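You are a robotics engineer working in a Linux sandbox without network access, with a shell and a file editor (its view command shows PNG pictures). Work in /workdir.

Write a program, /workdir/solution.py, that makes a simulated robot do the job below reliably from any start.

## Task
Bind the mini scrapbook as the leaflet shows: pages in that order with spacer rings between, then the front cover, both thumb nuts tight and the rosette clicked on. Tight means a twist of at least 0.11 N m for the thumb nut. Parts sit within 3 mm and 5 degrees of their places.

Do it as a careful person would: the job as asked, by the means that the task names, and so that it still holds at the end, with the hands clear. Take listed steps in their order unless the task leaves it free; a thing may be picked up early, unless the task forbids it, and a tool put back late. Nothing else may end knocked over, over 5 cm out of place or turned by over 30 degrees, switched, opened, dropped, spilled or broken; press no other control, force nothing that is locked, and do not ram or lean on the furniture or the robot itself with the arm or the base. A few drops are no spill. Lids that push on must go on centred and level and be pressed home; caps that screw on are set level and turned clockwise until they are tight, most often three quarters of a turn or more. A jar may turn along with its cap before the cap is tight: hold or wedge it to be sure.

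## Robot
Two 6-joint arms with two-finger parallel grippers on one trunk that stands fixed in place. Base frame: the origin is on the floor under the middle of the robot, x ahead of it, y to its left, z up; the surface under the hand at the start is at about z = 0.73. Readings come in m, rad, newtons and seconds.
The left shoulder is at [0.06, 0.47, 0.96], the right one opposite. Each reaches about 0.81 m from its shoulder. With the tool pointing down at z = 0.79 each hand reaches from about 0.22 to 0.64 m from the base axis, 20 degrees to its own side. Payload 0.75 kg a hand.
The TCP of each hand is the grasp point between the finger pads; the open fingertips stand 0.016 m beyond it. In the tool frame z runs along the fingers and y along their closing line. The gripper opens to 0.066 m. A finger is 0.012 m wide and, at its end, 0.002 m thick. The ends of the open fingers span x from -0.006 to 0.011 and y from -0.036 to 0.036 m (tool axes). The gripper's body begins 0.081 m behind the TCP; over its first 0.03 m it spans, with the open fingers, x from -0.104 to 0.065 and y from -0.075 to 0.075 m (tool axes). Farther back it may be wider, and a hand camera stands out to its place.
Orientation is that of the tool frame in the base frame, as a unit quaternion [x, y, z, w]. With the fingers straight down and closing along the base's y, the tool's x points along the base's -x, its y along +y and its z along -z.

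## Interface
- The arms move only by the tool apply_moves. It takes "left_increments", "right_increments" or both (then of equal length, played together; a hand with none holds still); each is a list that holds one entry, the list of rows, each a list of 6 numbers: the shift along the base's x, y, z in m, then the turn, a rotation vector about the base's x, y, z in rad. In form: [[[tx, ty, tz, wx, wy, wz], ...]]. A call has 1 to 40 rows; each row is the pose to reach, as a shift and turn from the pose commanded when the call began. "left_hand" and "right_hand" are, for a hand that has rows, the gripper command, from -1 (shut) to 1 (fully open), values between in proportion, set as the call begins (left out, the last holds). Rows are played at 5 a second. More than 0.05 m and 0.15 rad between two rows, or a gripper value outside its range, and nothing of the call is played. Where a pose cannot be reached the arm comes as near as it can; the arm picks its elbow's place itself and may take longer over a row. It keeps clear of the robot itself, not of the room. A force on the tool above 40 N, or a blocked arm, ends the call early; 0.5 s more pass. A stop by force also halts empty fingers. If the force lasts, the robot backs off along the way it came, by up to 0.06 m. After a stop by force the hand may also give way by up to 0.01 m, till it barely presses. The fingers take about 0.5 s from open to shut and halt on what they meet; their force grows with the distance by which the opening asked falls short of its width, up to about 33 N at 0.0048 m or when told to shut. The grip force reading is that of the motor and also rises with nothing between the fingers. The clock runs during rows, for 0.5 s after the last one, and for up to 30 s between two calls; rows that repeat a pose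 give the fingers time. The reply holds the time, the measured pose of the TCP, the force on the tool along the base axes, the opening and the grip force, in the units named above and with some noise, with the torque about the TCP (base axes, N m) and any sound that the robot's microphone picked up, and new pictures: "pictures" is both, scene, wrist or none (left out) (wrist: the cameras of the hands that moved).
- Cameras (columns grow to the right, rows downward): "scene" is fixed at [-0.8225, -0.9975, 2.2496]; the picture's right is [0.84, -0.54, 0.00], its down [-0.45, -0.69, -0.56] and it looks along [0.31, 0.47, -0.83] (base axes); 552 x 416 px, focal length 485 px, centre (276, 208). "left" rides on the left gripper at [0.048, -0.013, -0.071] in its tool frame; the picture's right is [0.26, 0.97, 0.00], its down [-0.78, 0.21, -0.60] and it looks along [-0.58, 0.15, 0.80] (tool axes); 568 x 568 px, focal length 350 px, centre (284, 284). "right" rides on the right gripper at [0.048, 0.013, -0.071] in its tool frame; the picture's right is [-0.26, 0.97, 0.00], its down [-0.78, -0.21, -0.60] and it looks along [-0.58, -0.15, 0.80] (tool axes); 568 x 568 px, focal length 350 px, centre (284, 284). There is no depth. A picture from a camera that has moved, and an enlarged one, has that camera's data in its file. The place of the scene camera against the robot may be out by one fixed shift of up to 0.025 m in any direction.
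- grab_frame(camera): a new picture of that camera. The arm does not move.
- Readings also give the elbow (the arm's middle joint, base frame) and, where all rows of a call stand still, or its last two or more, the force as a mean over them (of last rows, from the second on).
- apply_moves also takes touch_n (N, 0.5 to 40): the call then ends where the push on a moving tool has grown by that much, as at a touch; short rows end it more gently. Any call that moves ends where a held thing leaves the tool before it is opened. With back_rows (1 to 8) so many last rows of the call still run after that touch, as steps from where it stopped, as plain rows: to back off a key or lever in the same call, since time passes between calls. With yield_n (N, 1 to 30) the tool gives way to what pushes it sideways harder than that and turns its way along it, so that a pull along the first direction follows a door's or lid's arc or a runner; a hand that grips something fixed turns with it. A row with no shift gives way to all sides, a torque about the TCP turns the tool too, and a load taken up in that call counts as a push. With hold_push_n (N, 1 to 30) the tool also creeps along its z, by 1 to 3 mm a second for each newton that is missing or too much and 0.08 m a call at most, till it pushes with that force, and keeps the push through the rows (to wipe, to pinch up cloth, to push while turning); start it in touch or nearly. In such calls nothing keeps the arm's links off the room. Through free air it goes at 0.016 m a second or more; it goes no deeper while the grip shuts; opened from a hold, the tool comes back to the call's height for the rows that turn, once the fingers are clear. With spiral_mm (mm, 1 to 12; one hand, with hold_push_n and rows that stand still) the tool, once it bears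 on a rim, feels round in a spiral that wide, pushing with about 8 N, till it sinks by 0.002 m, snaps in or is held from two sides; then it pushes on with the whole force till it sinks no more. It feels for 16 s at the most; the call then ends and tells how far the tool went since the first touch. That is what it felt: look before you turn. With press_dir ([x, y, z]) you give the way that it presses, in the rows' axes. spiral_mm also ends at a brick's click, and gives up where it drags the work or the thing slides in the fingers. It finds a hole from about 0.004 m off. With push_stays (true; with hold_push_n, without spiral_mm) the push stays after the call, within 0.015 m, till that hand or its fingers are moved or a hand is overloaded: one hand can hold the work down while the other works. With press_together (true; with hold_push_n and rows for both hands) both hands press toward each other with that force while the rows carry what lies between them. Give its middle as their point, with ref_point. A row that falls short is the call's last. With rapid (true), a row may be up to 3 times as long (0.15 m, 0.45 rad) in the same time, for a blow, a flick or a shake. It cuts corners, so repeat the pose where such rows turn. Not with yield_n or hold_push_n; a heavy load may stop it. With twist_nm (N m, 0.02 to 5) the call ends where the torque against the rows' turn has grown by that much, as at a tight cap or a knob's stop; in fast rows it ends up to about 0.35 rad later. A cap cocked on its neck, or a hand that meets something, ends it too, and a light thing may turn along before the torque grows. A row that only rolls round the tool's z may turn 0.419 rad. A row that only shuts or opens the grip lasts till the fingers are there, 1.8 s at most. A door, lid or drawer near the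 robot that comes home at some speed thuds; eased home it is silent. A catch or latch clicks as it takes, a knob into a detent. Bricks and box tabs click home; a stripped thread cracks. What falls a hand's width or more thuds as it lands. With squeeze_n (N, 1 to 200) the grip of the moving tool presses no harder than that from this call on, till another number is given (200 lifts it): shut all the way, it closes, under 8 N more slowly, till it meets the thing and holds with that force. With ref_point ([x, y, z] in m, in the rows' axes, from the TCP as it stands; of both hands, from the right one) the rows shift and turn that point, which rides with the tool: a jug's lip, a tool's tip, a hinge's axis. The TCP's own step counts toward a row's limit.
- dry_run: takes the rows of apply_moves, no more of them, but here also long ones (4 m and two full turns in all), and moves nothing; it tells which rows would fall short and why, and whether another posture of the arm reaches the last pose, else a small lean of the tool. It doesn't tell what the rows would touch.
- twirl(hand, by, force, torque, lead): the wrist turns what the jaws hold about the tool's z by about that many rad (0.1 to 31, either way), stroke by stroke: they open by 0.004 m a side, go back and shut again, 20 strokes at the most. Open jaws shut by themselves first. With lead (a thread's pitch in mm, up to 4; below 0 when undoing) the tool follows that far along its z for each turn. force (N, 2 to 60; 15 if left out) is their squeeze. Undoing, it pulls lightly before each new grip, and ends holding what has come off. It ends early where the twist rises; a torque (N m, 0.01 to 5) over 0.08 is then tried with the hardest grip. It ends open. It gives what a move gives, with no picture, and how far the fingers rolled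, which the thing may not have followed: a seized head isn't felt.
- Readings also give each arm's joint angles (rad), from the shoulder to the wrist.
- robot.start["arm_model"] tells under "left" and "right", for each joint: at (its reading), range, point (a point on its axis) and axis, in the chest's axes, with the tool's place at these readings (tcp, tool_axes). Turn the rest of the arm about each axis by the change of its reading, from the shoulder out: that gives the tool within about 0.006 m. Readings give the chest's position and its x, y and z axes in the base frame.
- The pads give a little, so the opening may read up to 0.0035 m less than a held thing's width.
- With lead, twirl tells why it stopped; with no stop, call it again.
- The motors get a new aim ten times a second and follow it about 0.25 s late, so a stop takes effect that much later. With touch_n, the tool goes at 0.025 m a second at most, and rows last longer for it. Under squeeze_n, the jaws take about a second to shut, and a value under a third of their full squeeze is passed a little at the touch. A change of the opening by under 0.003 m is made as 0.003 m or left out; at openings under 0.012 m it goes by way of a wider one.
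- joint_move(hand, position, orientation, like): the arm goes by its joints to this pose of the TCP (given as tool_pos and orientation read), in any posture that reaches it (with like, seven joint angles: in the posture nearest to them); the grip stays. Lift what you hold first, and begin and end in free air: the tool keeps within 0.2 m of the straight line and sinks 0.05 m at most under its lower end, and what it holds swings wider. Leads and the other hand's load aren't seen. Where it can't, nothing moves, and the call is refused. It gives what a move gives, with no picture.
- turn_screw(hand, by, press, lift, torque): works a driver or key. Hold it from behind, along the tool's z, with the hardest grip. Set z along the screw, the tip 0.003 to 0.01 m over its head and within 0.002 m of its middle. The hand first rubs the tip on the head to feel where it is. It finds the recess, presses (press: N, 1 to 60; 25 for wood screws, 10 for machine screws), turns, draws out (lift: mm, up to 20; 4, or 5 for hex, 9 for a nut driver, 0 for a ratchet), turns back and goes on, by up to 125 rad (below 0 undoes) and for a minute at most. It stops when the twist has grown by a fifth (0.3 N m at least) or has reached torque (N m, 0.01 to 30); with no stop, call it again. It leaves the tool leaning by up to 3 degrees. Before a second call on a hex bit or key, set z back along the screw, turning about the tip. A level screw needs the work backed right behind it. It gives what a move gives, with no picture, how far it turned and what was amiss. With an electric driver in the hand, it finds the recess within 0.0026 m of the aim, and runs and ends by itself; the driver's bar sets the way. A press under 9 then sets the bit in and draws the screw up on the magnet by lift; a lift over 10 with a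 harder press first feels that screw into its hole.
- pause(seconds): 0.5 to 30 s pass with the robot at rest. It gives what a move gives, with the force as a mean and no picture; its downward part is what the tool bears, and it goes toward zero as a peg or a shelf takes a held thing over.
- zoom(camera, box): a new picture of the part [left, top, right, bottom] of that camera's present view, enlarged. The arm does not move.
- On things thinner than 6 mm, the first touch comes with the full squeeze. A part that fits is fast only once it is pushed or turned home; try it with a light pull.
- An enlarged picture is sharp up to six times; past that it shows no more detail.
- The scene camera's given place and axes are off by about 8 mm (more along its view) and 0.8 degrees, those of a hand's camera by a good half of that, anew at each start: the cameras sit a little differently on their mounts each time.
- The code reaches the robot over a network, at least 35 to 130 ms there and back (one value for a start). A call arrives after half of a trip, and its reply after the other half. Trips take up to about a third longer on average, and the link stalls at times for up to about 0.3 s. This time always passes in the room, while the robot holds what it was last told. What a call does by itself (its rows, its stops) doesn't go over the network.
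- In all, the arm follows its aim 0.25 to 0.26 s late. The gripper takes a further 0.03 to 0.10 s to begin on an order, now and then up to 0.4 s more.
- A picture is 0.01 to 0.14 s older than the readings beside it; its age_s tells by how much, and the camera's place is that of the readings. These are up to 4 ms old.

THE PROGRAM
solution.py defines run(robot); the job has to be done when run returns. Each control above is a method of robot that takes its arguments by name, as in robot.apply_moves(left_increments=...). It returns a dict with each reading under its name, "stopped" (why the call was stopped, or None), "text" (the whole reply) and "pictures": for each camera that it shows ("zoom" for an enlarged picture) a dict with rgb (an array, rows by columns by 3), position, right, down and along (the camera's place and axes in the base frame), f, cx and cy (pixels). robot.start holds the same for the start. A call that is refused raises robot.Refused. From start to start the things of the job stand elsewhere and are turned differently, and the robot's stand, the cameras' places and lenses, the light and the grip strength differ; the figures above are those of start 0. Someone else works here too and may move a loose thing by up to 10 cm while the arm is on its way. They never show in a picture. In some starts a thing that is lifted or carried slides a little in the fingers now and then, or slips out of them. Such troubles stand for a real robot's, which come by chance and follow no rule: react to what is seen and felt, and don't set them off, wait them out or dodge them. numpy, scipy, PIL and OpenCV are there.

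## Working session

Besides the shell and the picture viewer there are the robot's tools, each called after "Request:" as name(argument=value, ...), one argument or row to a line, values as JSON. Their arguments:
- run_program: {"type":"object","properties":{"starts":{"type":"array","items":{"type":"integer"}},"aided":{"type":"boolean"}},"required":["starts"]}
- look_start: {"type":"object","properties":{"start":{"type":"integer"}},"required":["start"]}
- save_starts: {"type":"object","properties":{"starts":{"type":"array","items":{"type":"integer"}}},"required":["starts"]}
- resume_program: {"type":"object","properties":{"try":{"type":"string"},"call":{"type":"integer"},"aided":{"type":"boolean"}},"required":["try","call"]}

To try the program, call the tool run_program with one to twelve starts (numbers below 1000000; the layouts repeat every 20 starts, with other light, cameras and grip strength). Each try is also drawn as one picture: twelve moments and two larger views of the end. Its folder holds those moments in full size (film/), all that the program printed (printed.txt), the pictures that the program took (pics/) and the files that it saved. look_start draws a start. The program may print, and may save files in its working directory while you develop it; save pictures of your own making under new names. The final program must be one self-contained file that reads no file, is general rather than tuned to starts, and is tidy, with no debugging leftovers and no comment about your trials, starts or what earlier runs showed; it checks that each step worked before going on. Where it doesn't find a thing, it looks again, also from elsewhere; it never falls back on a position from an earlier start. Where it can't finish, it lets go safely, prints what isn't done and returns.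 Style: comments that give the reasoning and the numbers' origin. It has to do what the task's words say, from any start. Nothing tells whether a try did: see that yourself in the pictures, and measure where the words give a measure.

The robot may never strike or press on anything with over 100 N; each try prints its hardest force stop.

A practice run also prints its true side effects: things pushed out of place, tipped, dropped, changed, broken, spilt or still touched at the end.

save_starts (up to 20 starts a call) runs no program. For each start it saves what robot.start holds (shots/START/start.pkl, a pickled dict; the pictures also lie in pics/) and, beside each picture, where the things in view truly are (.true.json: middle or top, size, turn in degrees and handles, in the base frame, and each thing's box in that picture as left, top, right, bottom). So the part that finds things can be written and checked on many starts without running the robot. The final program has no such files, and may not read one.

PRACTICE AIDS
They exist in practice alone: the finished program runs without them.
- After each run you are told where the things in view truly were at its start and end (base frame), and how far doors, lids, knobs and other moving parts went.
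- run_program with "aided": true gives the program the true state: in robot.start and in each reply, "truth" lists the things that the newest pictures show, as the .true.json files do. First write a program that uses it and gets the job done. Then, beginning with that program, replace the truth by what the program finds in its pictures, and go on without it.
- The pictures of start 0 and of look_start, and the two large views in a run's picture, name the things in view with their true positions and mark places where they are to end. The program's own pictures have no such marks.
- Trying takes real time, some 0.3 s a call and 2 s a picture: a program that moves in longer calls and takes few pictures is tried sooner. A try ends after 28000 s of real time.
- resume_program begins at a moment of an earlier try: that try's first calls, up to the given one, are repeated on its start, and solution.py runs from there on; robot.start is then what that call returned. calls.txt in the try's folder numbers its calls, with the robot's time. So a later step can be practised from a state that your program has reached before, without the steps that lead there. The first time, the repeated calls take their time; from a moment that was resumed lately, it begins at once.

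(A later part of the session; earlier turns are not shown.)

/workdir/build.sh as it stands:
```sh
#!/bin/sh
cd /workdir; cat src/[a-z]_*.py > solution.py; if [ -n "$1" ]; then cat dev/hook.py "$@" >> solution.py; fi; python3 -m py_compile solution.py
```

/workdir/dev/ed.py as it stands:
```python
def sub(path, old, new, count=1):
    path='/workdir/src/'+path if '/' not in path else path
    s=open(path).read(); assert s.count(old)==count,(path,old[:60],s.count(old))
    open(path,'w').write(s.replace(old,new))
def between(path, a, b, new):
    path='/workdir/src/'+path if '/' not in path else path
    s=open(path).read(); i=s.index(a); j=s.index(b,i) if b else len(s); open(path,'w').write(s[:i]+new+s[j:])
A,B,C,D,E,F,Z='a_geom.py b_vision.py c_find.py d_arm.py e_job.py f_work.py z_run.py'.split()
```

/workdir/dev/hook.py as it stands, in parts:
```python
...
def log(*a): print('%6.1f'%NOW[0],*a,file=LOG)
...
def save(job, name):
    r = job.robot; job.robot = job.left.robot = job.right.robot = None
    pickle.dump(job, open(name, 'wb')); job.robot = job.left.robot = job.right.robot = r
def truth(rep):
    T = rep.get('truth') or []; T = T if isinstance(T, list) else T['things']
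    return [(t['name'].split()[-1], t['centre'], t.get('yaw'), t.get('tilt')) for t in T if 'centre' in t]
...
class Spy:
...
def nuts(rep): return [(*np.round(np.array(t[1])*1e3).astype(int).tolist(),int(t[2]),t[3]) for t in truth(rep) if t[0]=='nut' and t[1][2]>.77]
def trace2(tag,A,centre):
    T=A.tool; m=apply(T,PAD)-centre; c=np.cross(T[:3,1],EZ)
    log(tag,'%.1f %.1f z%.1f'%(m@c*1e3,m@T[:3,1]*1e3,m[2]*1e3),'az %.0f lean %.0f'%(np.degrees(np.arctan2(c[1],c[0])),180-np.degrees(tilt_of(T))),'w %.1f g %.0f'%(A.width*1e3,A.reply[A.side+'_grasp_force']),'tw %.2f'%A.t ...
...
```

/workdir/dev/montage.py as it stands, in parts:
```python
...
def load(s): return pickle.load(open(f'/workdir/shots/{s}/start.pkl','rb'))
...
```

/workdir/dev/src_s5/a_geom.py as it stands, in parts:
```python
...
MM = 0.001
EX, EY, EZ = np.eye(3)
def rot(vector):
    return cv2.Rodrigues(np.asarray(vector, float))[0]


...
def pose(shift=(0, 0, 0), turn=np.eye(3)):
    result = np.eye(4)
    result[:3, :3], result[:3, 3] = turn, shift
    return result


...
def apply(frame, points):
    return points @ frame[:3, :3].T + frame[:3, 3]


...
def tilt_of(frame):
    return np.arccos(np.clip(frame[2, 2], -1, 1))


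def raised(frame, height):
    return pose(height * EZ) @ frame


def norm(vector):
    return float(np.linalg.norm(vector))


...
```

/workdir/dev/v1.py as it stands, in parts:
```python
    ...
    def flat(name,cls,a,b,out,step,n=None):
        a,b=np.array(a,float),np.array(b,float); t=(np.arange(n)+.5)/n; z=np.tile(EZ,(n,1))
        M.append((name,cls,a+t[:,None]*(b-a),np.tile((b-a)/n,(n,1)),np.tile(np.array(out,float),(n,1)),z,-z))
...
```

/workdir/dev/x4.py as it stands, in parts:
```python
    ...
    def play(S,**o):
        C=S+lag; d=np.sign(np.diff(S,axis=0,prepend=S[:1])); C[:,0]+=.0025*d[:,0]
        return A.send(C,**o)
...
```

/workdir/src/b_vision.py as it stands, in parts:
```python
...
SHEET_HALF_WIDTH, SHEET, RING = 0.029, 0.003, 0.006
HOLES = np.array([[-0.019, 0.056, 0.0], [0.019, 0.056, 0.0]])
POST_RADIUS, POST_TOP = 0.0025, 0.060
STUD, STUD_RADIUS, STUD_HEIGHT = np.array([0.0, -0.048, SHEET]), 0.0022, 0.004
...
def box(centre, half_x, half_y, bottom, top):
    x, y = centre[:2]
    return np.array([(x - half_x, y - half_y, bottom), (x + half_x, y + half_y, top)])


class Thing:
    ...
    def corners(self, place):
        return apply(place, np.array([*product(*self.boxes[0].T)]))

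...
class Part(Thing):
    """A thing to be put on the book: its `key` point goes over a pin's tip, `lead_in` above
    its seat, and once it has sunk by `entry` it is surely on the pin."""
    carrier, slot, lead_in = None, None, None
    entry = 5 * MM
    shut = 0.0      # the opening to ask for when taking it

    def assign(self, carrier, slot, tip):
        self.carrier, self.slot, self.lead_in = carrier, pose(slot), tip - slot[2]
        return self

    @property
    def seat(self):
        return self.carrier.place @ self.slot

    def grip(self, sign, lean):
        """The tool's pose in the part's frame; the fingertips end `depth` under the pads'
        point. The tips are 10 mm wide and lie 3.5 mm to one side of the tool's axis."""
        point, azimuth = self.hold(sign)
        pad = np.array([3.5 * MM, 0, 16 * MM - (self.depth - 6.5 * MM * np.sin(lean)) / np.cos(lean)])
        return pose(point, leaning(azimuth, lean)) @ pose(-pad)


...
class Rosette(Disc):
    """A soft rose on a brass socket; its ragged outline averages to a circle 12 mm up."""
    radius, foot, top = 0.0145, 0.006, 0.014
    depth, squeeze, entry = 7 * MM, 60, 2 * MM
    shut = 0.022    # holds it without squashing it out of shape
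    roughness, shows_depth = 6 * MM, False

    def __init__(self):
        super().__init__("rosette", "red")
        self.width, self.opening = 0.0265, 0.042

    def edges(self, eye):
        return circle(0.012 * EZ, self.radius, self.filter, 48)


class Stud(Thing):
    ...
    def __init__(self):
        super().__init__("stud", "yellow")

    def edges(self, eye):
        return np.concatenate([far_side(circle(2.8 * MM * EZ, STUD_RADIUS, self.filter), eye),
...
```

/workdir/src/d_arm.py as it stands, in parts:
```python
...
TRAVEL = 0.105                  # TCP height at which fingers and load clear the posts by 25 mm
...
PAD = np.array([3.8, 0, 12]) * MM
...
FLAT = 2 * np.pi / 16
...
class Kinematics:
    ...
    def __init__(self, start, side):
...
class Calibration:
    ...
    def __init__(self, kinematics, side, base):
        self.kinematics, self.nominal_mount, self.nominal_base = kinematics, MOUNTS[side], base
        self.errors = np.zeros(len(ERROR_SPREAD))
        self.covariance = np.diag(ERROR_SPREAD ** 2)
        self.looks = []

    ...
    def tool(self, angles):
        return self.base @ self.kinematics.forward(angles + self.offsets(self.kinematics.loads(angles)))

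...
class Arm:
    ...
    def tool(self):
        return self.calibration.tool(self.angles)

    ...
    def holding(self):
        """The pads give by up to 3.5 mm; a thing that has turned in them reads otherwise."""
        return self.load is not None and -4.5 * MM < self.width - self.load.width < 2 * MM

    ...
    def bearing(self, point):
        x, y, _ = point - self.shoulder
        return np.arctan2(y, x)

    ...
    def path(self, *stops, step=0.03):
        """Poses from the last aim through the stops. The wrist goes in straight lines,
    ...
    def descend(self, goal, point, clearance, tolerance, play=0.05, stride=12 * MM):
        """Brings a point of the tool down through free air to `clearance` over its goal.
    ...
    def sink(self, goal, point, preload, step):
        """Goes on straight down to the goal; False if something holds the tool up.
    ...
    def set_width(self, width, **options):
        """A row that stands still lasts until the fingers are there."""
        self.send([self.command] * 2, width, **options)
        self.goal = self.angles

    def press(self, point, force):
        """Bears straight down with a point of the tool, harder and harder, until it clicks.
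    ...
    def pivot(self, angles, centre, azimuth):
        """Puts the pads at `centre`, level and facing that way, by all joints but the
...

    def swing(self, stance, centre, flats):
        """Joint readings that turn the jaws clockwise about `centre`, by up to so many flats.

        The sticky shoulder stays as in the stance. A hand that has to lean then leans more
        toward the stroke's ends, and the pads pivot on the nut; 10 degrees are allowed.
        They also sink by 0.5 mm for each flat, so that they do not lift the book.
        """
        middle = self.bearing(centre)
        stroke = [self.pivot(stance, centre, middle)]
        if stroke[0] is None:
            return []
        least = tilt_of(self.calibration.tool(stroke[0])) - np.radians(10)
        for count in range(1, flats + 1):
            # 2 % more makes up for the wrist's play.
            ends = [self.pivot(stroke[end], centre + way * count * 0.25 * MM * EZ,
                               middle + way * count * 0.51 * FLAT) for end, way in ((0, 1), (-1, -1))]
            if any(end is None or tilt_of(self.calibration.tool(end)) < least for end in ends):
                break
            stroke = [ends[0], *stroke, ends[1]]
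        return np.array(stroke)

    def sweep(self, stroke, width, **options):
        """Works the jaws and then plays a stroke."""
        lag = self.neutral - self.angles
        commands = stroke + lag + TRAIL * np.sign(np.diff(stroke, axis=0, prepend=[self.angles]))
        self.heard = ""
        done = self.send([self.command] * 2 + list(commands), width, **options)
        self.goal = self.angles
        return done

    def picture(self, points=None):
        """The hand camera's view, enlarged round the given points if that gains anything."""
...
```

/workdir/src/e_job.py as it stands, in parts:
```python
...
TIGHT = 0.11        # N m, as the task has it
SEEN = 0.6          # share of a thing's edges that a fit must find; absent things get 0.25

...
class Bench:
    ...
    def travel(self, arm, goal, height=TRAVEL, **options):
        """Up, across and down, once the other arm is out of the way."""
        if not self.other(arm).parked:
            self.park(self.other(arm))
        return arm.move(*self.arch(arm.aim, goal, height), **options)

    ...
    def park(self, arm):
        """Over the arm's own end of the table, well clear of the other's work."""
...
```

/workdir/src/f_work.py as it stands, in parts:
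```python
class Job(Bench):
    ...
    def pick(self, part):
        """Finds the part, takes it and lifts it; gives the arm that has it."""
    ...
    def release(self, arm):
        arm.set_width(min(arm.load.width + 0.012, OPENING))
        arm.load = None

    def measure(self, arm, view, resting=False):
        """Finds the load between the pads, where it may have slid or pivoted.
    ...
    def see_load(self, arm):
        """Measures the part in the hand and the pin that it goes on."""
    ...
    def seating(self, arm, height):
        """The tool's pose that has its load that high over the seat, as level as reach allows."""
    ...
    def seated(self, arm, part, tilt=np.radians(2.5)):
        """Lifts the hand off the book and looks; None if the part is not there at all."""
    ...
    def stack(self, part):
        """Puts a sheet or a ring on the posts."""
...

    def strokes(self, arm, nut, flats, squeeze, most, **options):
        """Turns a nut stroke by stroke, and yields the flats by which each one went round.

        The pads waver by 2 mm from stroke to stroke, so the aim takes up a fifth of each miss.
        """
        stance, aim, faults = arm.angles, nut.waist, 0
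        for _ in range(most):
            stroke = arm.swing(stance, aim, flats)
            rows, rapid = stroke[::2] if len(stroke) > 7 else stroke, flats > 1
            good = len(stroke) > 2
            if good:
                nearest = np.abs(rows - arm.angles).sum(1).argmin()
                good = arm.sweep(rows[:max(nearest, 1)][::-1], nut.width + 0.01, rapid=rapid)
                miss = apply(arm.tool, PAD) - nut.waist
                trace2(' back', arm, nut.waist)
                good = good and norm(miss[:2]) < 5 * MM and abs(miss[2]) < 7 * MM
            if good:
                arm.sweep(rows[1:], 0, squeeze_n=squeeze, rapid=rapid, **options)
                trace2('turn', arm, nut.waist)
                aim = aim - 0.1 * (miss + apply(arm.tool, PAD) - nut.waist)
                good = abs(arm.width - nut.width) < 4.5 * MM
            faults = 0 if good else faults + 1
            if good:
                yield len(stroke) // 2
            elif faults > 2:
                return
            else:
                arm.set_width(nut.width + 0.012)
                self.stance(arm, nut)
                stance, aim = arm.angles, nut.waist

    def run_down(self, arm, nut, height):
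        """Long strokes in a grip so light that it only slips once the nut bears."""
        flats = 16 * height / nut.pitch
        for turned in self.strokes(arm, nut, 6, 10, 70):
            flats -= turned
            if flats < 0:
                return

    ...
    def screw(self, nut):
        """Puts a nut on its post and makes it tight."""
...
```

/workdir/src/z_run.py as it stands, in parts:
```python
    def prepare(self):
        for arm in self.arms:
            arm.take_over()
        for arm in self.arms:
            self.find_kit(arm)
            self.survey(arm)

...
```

View /workdir/pics/r1.png

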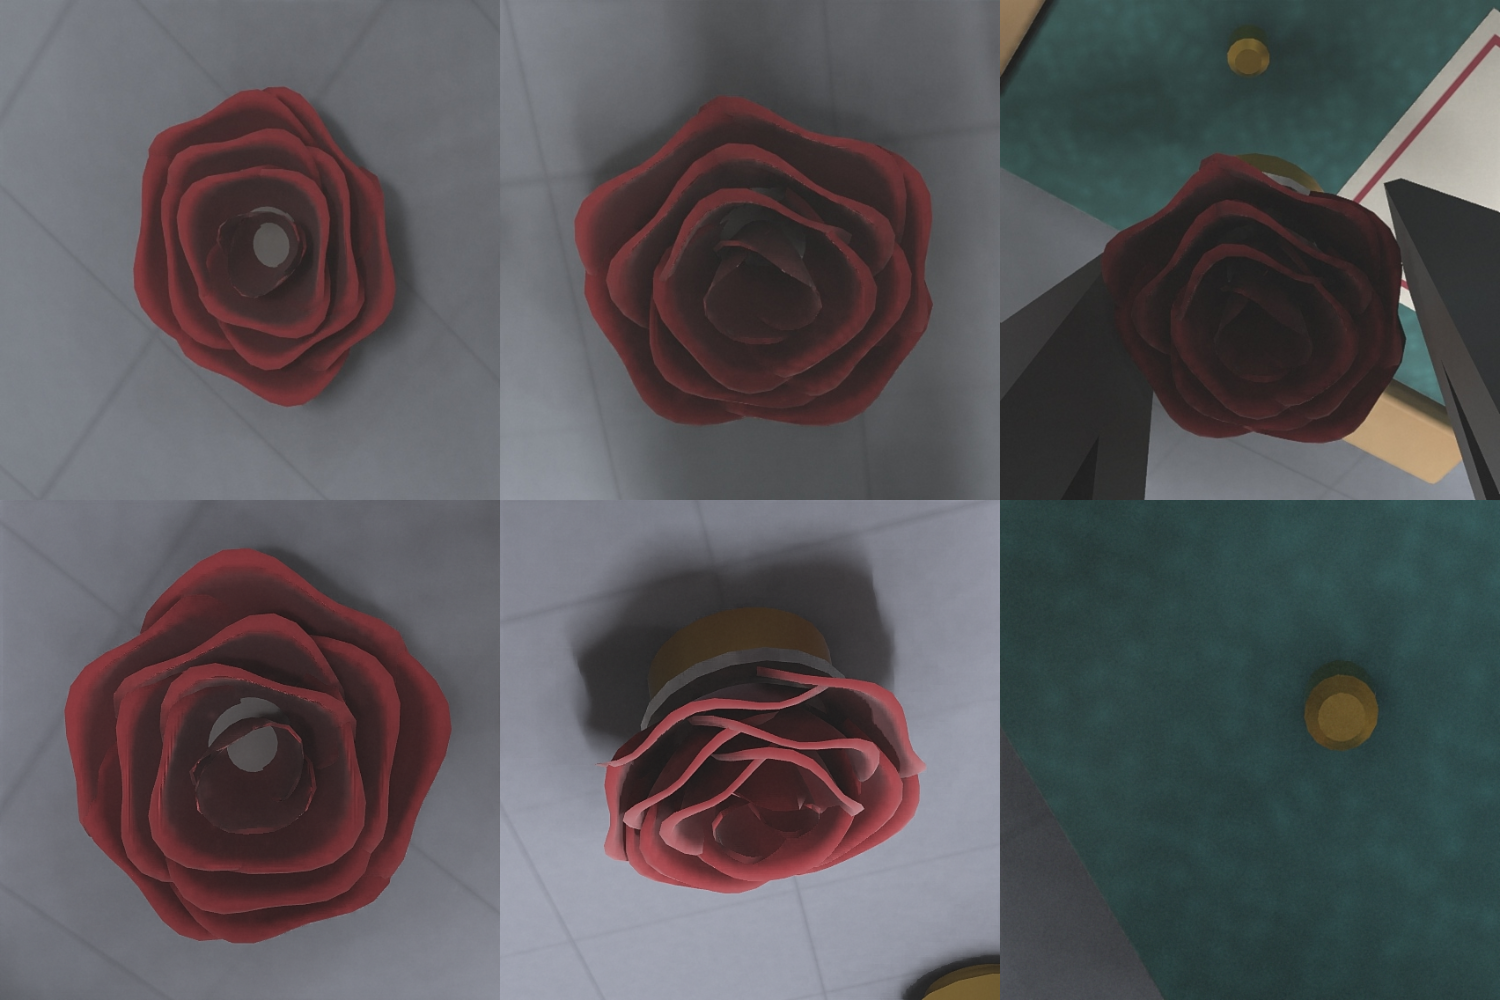

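```bash
cd /workdir && cp -r src dev/src_s6 && python3 - <<'E'
import sys; sys.path.insert(0,'dev')
from ed import *
sub(B,'''        super().__init__("stud", "yellow")
''','''        super().__init__("stud", "yellow")
        self.boxes = [box((0, 0), MM, MM, 0, STUD_HEIGHT - MM)]
''')
sub(B,'''    shut = 0.0      # the opening to ask for when taking it
''','''    shut = 0.0      # the opening to ask for when taking it
    give = 4.5 * MM  # by how much the opening may then read under its width
''')
sub(B,'''    shut = 0.022    # holds it without squashing it out of shape
''','''    shut, give = 0.022, 0.011   # a shut grip would squash it out of shape
''')
sub(D,'''        return self.load is not None and -4.5 * MM < self.width - self.load.width < 2 * MM''','''        return self.load is not None and -self.load.give < self.width - self.load.width < 2 * MM''')
between(D,'    def swing(self','    def sweep(self','''    def swing(self, stance, centre, drift, flats):
        """Joint readings that turn the jaws clockwise about `centre`, by up to so many flats,
        while the pads move by `drift` for each flat.

        The sticky shoulder stays as in the stance. A hand that has to lean then leans more
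        toward the stroke's ends, and the pads pivot on the nut; 10 degrees are allowed.
        """
        middle = self.bearing(centre)
        stroke = [self.pivot(stance, centre, middle)]
        if stroke[0] is None:
            return []
        least = tilt_of(self.calibration.tool(stroke[0])) - np.radians(10)
        for count in range(1, flats + 1):
            # 2 % more makes up for the wrist's play.
            ends = [self.pivot(stroke[end], centre - way * count * drift / 2,
                               middle + way * count * 0.51 * FLAT) for end, way in ((0, 1), (-1, -1))]
            if any(end is None or tilt_of(self.calibration.tool(end)) < least for end in ends):
                break
            stroke = [ends[0], *stroke, ends[1]]
        return np.array(stroke)

''')
between(F,'    def strokes(self','    def run_down(self','''    def strokes(self, arm, nut, flats, squeeze, most, **options):
        """Turns a nut stroke by stroke, and yields the flats by which each one went round.

        The pads should sink a little as they turn, lest they lift the light book. The joints'
        lag shifts each end by some millimetres, so the aim takes up a share of the misses.
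        """
        stance, faults = arm.angles, 0
        aim, drift = nut.waist, SINKING
        for count in range(most):
            stroke = arm.swing(stance, aim, drift, flats)
            rows, rapid = stroke[::2] if len(stroke) > 7 else stroke, flats > 1
            good = len(stroke) > 2
            if good:
                nearest = np.abs(rows - arm.angles).sum(1).argmin()
                good = arm.sweep(rows[:max(nearest, 1)][::-1], nut.width + 0.01, rapid=rapid)
                before = apply(arm.tool, PAD) - nut.waist
                trace2(' back', arm, nut.waist)
                good = good and norm(before[:2]) < 5 * MM and abs(before[2]) < 7 * MM
            if good:
                arm.sweep(rows[1:], 0, squeeze_n=squeeze, rapid=rapid, **options)
                after = apply(arm.tool, PAD) - nut.waist
                trace2('turn', arm, nut.waist)
                share, turned = max(1 / (count + 2), 0.2), len(stroke) // 2
                aim = aim - share * (before + after) / 2
                if rapid:
                    drift = drift - share * ((after - before) / turned - SINKING)
                good = abs(arm.width - nut.width) < nut.give
            faults = 0 if good else faults + 1
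            if good:
                yield turned
            elif faults > 2:
                return
            else:
                arm.set_width(nut.width + 0.012)
                self.stance(arm, nut)
                stance, aim, drift = arm.angles, nut.waist, SINKING

''')
sub(E,'''SEEN = 0.6 ''','''SINKING = -0.5 * MM * EZ    # how the pads should move for each flat that they turn a nut
SEEN = 0.6 ''')
E
cat > dev/x9.py <<'E'
def rose(A): return [(np.round(np.array(t[1])*1e3).astype(int).tolist(),t[3]) for t in truth(A.reply) if t[0] in('rosette','cover')]
def run(robot):
    robot=Spy(robot); job=Job(robot)
    try:
        job.prepare(); save(job,'job0.pkl')
        cover=job.sheets[-1]; job.stack(cover.assign(job.back,SHEET*EZ,POST_TOP)); save(job,'job1.pkl')
        job.stud.place=cover.seat@pose(STUD)
        R=job.rosette.assign(job.stud,0*EZ,STUD_HEIGHT)
        A=job.pick(R); save(job,'job2.pkl')
        for k,off in enumerate((4,2.5,1.5,0,0,0)):
            log('OFFSET',off)
            top=job.seating(A,R.lead_in)
            job.travel(A,raised(top,.022),max(top[2,3]+.035,TRAVEL),step=.04)
            job.see_load(A); top=job.seating(A,R.lead_in)
            log('stud',job.stud.place[:3,3]*1e3,'held',A.held[:3,3]*1e3)
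            top=pose(rot(A.bearing(top[:3,3])*EZ)@(-.3*MM,off*MM,0))@top
            key=apply(A.held,R.key)
            A.descend(top,key,6*MM,.6*MM,1,6*MM)
            job.measure(A,A.picture(R.corners(A.tool@A.held))); log('held',A.held[:3,3]*1e3)
            A.descend(top,key,2.5*MM,.6*MM,1,6*MM)
            A.sink(raised(top,-4*MM),key,6*MM,2*MM)
            job.measure(A,A.picture(R.corners(A.tool@A.held))); log('held',A.held[:3,3]*1e3,rose(A))
            if off==0:
                c=A.press(key,33); log('clicked',c)
                job.measure(A,A.picture(R.corners(A.tool@A.held))); log('held',A.held[:3,3]*1e3,rose(A))
                if c: break
        job.release(A); job.seated(A,R)
    except Exception: log(traceback.format_exc()); print(traceback.format_exc()[-600:])
    try:
        for k,(nut,hole) in enumerate(zip(job.nuts[:1],HOLES[::-1])):
            job.screw(nut.assign(job.back,hole+.0505*EZ,POST_TOP))
    except Exception: log(traceback.format_exc()); print(traceback.format_exc()[-600:])
    for a in job.arms: job.park(a)
E
./build.sh dev/x9.py
```

```text
(no output)
```

Request:
run_program(
  starts=[0,1,6,15],
  aided=true,
)

```text
start 0: the program ran to its end; ended at 439 s after 356 calls; force stops 2, the hardest at 40 N; side effects: none; picture: runs/029_start0/film.png
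truly, at the start (base frame, m): photo page middle [0.433, -0.22, 0.759], turned -90.0 degrees; spacer ring middle [0.333, 0.3, 0.757], turned -90.0 degrees; spacer ring middle [0.333, -0.34, 0.757], turned -90.0 degrees; photo page middle [0.533, 0.17, 0.759], turned -90.0 degrees; spacer ring middle [0.383, 0.3, 0.757], turned -90.0 degrees; spacer ring middle [0.383, -0.34, 0.757], turned -90.0 degrees; photo page middle [0.333, -0.22, 0.759], turned -90.0 degrees; spacer ring middle [0.433, -0.34, 0.757], turned -90.0 degrees; photo page middle [0.333, 0.17, 0.759], turned -90.0 degrees; spacer ring middle [0.483, -0.34, 0.757], turned -90.0 degrees; photo page middle [0.533, -0.22, 0.759], turned -90.0 degrees; spacer ring middle [0.533, -0.34, 0.757], turned -90.0 degrees; front cover middle [0.433, 0.17, 0.758], turned -90.0 degrees; thumb nut middle [0.358, 0.045, 0.753], turned 90.0 degrees; thumb nut middle [0.34, -0.013, 0.753], turned 114.0 degrees; snap rosette middle [0.358, -0.082, 0.757], turned 90.0 degrees
truly, at the end (base frame, m): photo page middle [0.433, -0.22, 0.759], turned -90.0 degrees; spacer ring middle [0.333, -0.34, 0.757], turned -90.0 degrees; photo page middle [0.533, 0.17, 0.759], turned -90.0 degrees; spacer ring middle [0.383, -0.34, 0.757], turned -90.0 degrees; photo page middle [0.333, -0.22, 0.759], turned -90.0 degrees; spacer ring middle [0.433, -0.34, 0.757], turned -90.0 degrees; photo page middle [0.333, 0.17, 0.759], turned -90.0 degrees; spacer ring middle [0.483, -0.34, 0.757], turned -90.0 degrees; photo page middle [0.533, -0.22, 0.759], turned -90.0 degrees; spacer ring middle [0.533, -0.34, 0.757], turned -90.0 degrees; front cover middle [0.478, -0.025, 0.754], turned -90.0 degrees; thumb nut middle [0.498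, 0.031, 0.804], turned 106.0 degrees; snap rosette middle [0.478, -0.073, 0.764], turned 93.0 degrees; binding board middle [0.433, -0.02, 0.744], turned -90.0 degrees; back cover middle [0.478, -0.025, 0.778], turned -90.0 degrees; pink baby t-shirt middle [0.66, -0.566, 0.752], its own corners (two of the hem, then the upper outer ends) [[0.707, -0.593, 0.732], [0.647, -0.623, 0.732], [0.612, -0.595, 0.731], [0.738, -0.499, 0.731]], the middle of its top edge [0.631, -0.573, 0.76], 28% lying open

start 1: the program ran to its end; ended at 398 s after 320 calls; force stops 1, the hardest at 40 N; side effects: none; picture: runs/029_start1/film.png
truly, at the start (base frame, m): photo page middle [0.383, -0.27, 0.759], turned -90.0 degrees; spacer ring middle [0.283, -0.39, 0.757], turned -90.0 degrees; photo page middle [0.483, 0.12, 0.759], turned -90.0 degrees; spacer ring middle [0.333, -0.39, 0.757], turned -90.0 degrees; photo page middle [0.283, -0.27, 0.759], turned -90.0 degrees; spacer ring middle [0.383, 0.25, 0.757], turned -90.0 degrees; spacer ring middle [0.383, -0.39, 0.757], turned -90.0 degrees; photo page middle [0.283, 0.12, 0.759], turned -90.0 degrees; spacer ring middle [0.433, 0.25, 0.757], turned -90.0 degrees; spacer ring middle [0.433, -0.39, 0.757], turned -90.0 degrees; photo page middle [0.483, -0.27, 0.759], turned -90.0 degrees; spacer ring middle [0.483, -0.39, 0.757], turned -90.0 degrees; front cover middle [0.383, 0.12, 0.758], turned -90.0 degrees; thumb nut middle [0.308, -0.005, 0.753], turned 90.0 degrees; snap rosette middle [0.29, -0.14, 0.757], turned -81.0 degrees; back cover middle [0.428, -0.075, 0.778], turned -90.0 degrees
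truly, at the end (base frame, m): photo page middle [0.383, -0.27, 0.759], turned -90.0 degrees; spacer ring middle [0.283, -0.39, 0.757], turned -90.0 degrees; photo page middle [0.483, 0.12, 0.759], turned -90.0 degrees; spacer ring middle [0.333, -0.39, 0.757], turned -90.0 degrees; photo page middle [0.283, -0.27, 0.759], turned -90.0 degrees; spacer ring middle [0.383, -0.39, 0.757], turned -90.0 degrees; photo page middle [0.283, 0.12, 0.759], turned -90.0 degrees; spacer ring middle [0.433, -0.39, 0.757], turned -90.0 degrees; photo page middle [0.483, -0.27, 0.759], turned -90.0 degrees; spacer ring middle [0.483, -0.39, 0.757], turned -90.0 degrees; front cover middle [0.428, -0.075, 0.754], turned -91.0 degrees; thumb nut middle [0.448, -0.019, 0.804], turned 62.0 degrees; binding board middle [0.383, -0.07, 0.744], turned -90.0 degrees; back cover middle [0.428, -0.075, 0.778], turned -91.0 degrees; pink baby t-shirt middle [0.61, -0.616, 0.752], its own corners (two of the hem, then the upper outer ends) [[0.657, -0.643, 0.732], [0.597, -0.673, 0.732], [0.562, -0.645, 0.731], [0.688, -0.549, 0.731]], the middle of its top edge [0.581, -0.623, 0.76], 28% lying open; mini scrapbook leaflet middle [0.672, -0.135, 0.863], turned -84.0 degrees

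start 6: the program ran to its end; ended at 629 s after 584 calls; force stops 3, the hardest at 40 N; side effects: none; picture: runs/029_start6/film.png
truly, at the start (base frame, m): photo page middle [0.483, -0.27, 0.759], turned -90.0 degrees; spacer ring middle [0.383, 0.25, 0.757], turned -90.0 degrees; spacer ring middle [0.383, -0.39, 0.757], turned -90.0 degrees; photo page middle [0.583, 0.12, 0.759], turned -90.0 degrees; spacer ring middle [0.433, -0.39, 0.757], turned -90.0 degrees; photo page middle [0.383, -0.27, 0.759], turned -90.0 degrees; spacer ring middle [0.483, -0.39, 0.757], turned -90.0 degrees; photo page middle [0.383, 0.12, 0.759], turned -90.0 degrees; spacer ring middle [0.533, 0.25, 0.757], turned -90.0 degrees; spacer ring middle [0.533, -0.39, 0.757], turned -90.0 degrees; photo page middle [0.583, -0.27, 0.759], turned -90.0 degrees; spacer ring middle [0.583, 0.25, 0.757], turned -90.0 degrees; spacer ring middle [0.583, -0.39, 0.757], turned -90.0 degrees; front cover middle [0.483, 0.12, 0.758], turned -90.0 degrees; thumb nut middle [0.391, 0.008, 0.753], turned 1.0 degrees; thumb nut middle [0.408, -0.065, 0.753], turned 90.0 degrees
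truly, at the end (base frame, m): photo page middle [0.483, -0.27, 0.759], turned -90.0 degrees; spacer ring middle [0.383, 0.25, 0.757], turned -90.0 degrees; spacer ring middle [0.383, -0.39, 0.757], turned -90.0 degrees; photo page middle [0.583, 0.12, 0.759], turned -90.0 degrees; spacer ring middle [0.433, 0.25, 0.757], turned -90.0 degrees; spacer ring middle [0.433, -0.39, 0.757], turned -90.0 degrees; photo page middle [0.383, -0.27, 0.759], turned -90.0 degrees; spacer ring middle [0.483, 0.25, 0.757], turned -90.0 degrees; spacer ring middle [0.483, -0.39, 0.757], turned -90.0 degrees; photo page middle [0.383, 0.12, 0.759], turned -90.0 degrees; spacer ring middle [0.533, 0.25, 0.757], turned -90.0 degrees; spacer ring middle [0.533, -0.39, 0.757], turned -90.0 degrees; photo page middle [0.583, -0.27, 0.759], turned -90.0 degrees; spacer ring middle [0.583, 0.25, 0.757], turned -90.0 degrees; spacer ring middle [0.583, -0.39, 0.757], turned -90.0 degrees; front cover middle [0.541, -0.033, 0.763], turned -86.0 degrees
tattr(x,'side','')) for x in a]); r=f(self,*a,**k)
                                                                          ~^^^^^^^^^^^^^
  File "solution.py", line 1368, in pick
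    self.search(part)
    ~~~~~~~~~~~^^^^^^
  File "solution.py", line 1736, in g
    log('>',name,*[getattr(x,'name',getattr(x,'side','')) for x in a]); r=f(self,*a,**k)
                                                                          ~^^^^^^^^^^^^^
  File "solution.py", line 1309, in search
    raise Unfinished(f"the {thing.name} is nowhere to be seen")
sol.Unfinished: the thumb nut is nowhere to be seen

start 15: the program ran to its end; ended at 749 s after 555 calls; force stops 3, the hardest at 40 N; side effects: none; picture: runs/029_start15/film.png
truly, at the start (base frame, m): photo page middle [0.483, -0.219, 0.759], turned -90.0 degrees; spacer ring middle [0.383, 0.3, 0.757], turned -90.0 degrees; spacer ring middle [0.383, -0.34, 0.757], turned -90.0 degrees; photo page middle [0.583, 0.171, 0.759], turned -90.0 degrees; spacer ring middle [0.433, 0.3, 0.757], turned -90.0 degrees; spacer ring middle [0.433, -0.34, 0.757], turned -90.0 degrees; photo page middle [0.383, -0.219, 0.759], turned -90.0 degrees; spacer ring middle [0.483, -0.34, 0.757], turned -90.0 degrees; photo page middle [0.383, 0.171, 0.759], turned -90.0 degrees; spacer ring middle [0.533, -0.34, 0.757], turned -90.0 degrees; photo page middle [0.583, -0.219, 0.759], turned -90.0 degrees; spacer ring middle [0.583, -0.34, 0.757], turned -90.0 degrees; front cover middle [0.483, 0.17, 0.758], turned -90.0 degrees; thumb nut middle [0.408, 0.045, 0.753], turned 90.0 degrees; thumb nut middle [0.408, -0.015, 0.753], turned 90.0 degrees; snap rosette middle [0.392, -0.086, 0.757], turned -152.0 degrees
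truly, at the end (base frame, m): photo page middle [0.483, -0.219, 0.759], turned -90.0 degrees; spacer ring middle [0.383, -0.34, 0.757], turned -90.0 degrees; photo page middle [0.583, 0.171, 0.759], turned -90.0 degrees; spacer ring middle [0.433, -0.34, 0.757], turned -90.0 degrees; photo page middle [0.383, -0.22, 0.759], turned -90.0 degrees; spacer ring middle [0.483, -0.34, 0.757], turned -90.0 degrees; photo page middle [0.383, 0.17, 0.759], turned -90.0 degrees; spacer ring middle [0.533, -0.34, 0.757], turned -90.0 degrees; photo page middle [0.583, -0.219, 0.759], turned -90.0 degrees; spacer ring middle [0.583, -0.34, 0.757], turned -90.0 degrees; front cover middle [0.528, -0.025, 0.754], turned -90.0 degrees; thumb nut middle [0.547, 0.031, 0.804], turned 95.0 degrees; binding board middle [0.483, -0.02, 0.744], turned -90.0 degrees; back cover middle [0.528, -0.025, 0.778], turned -90.0 degrees
```

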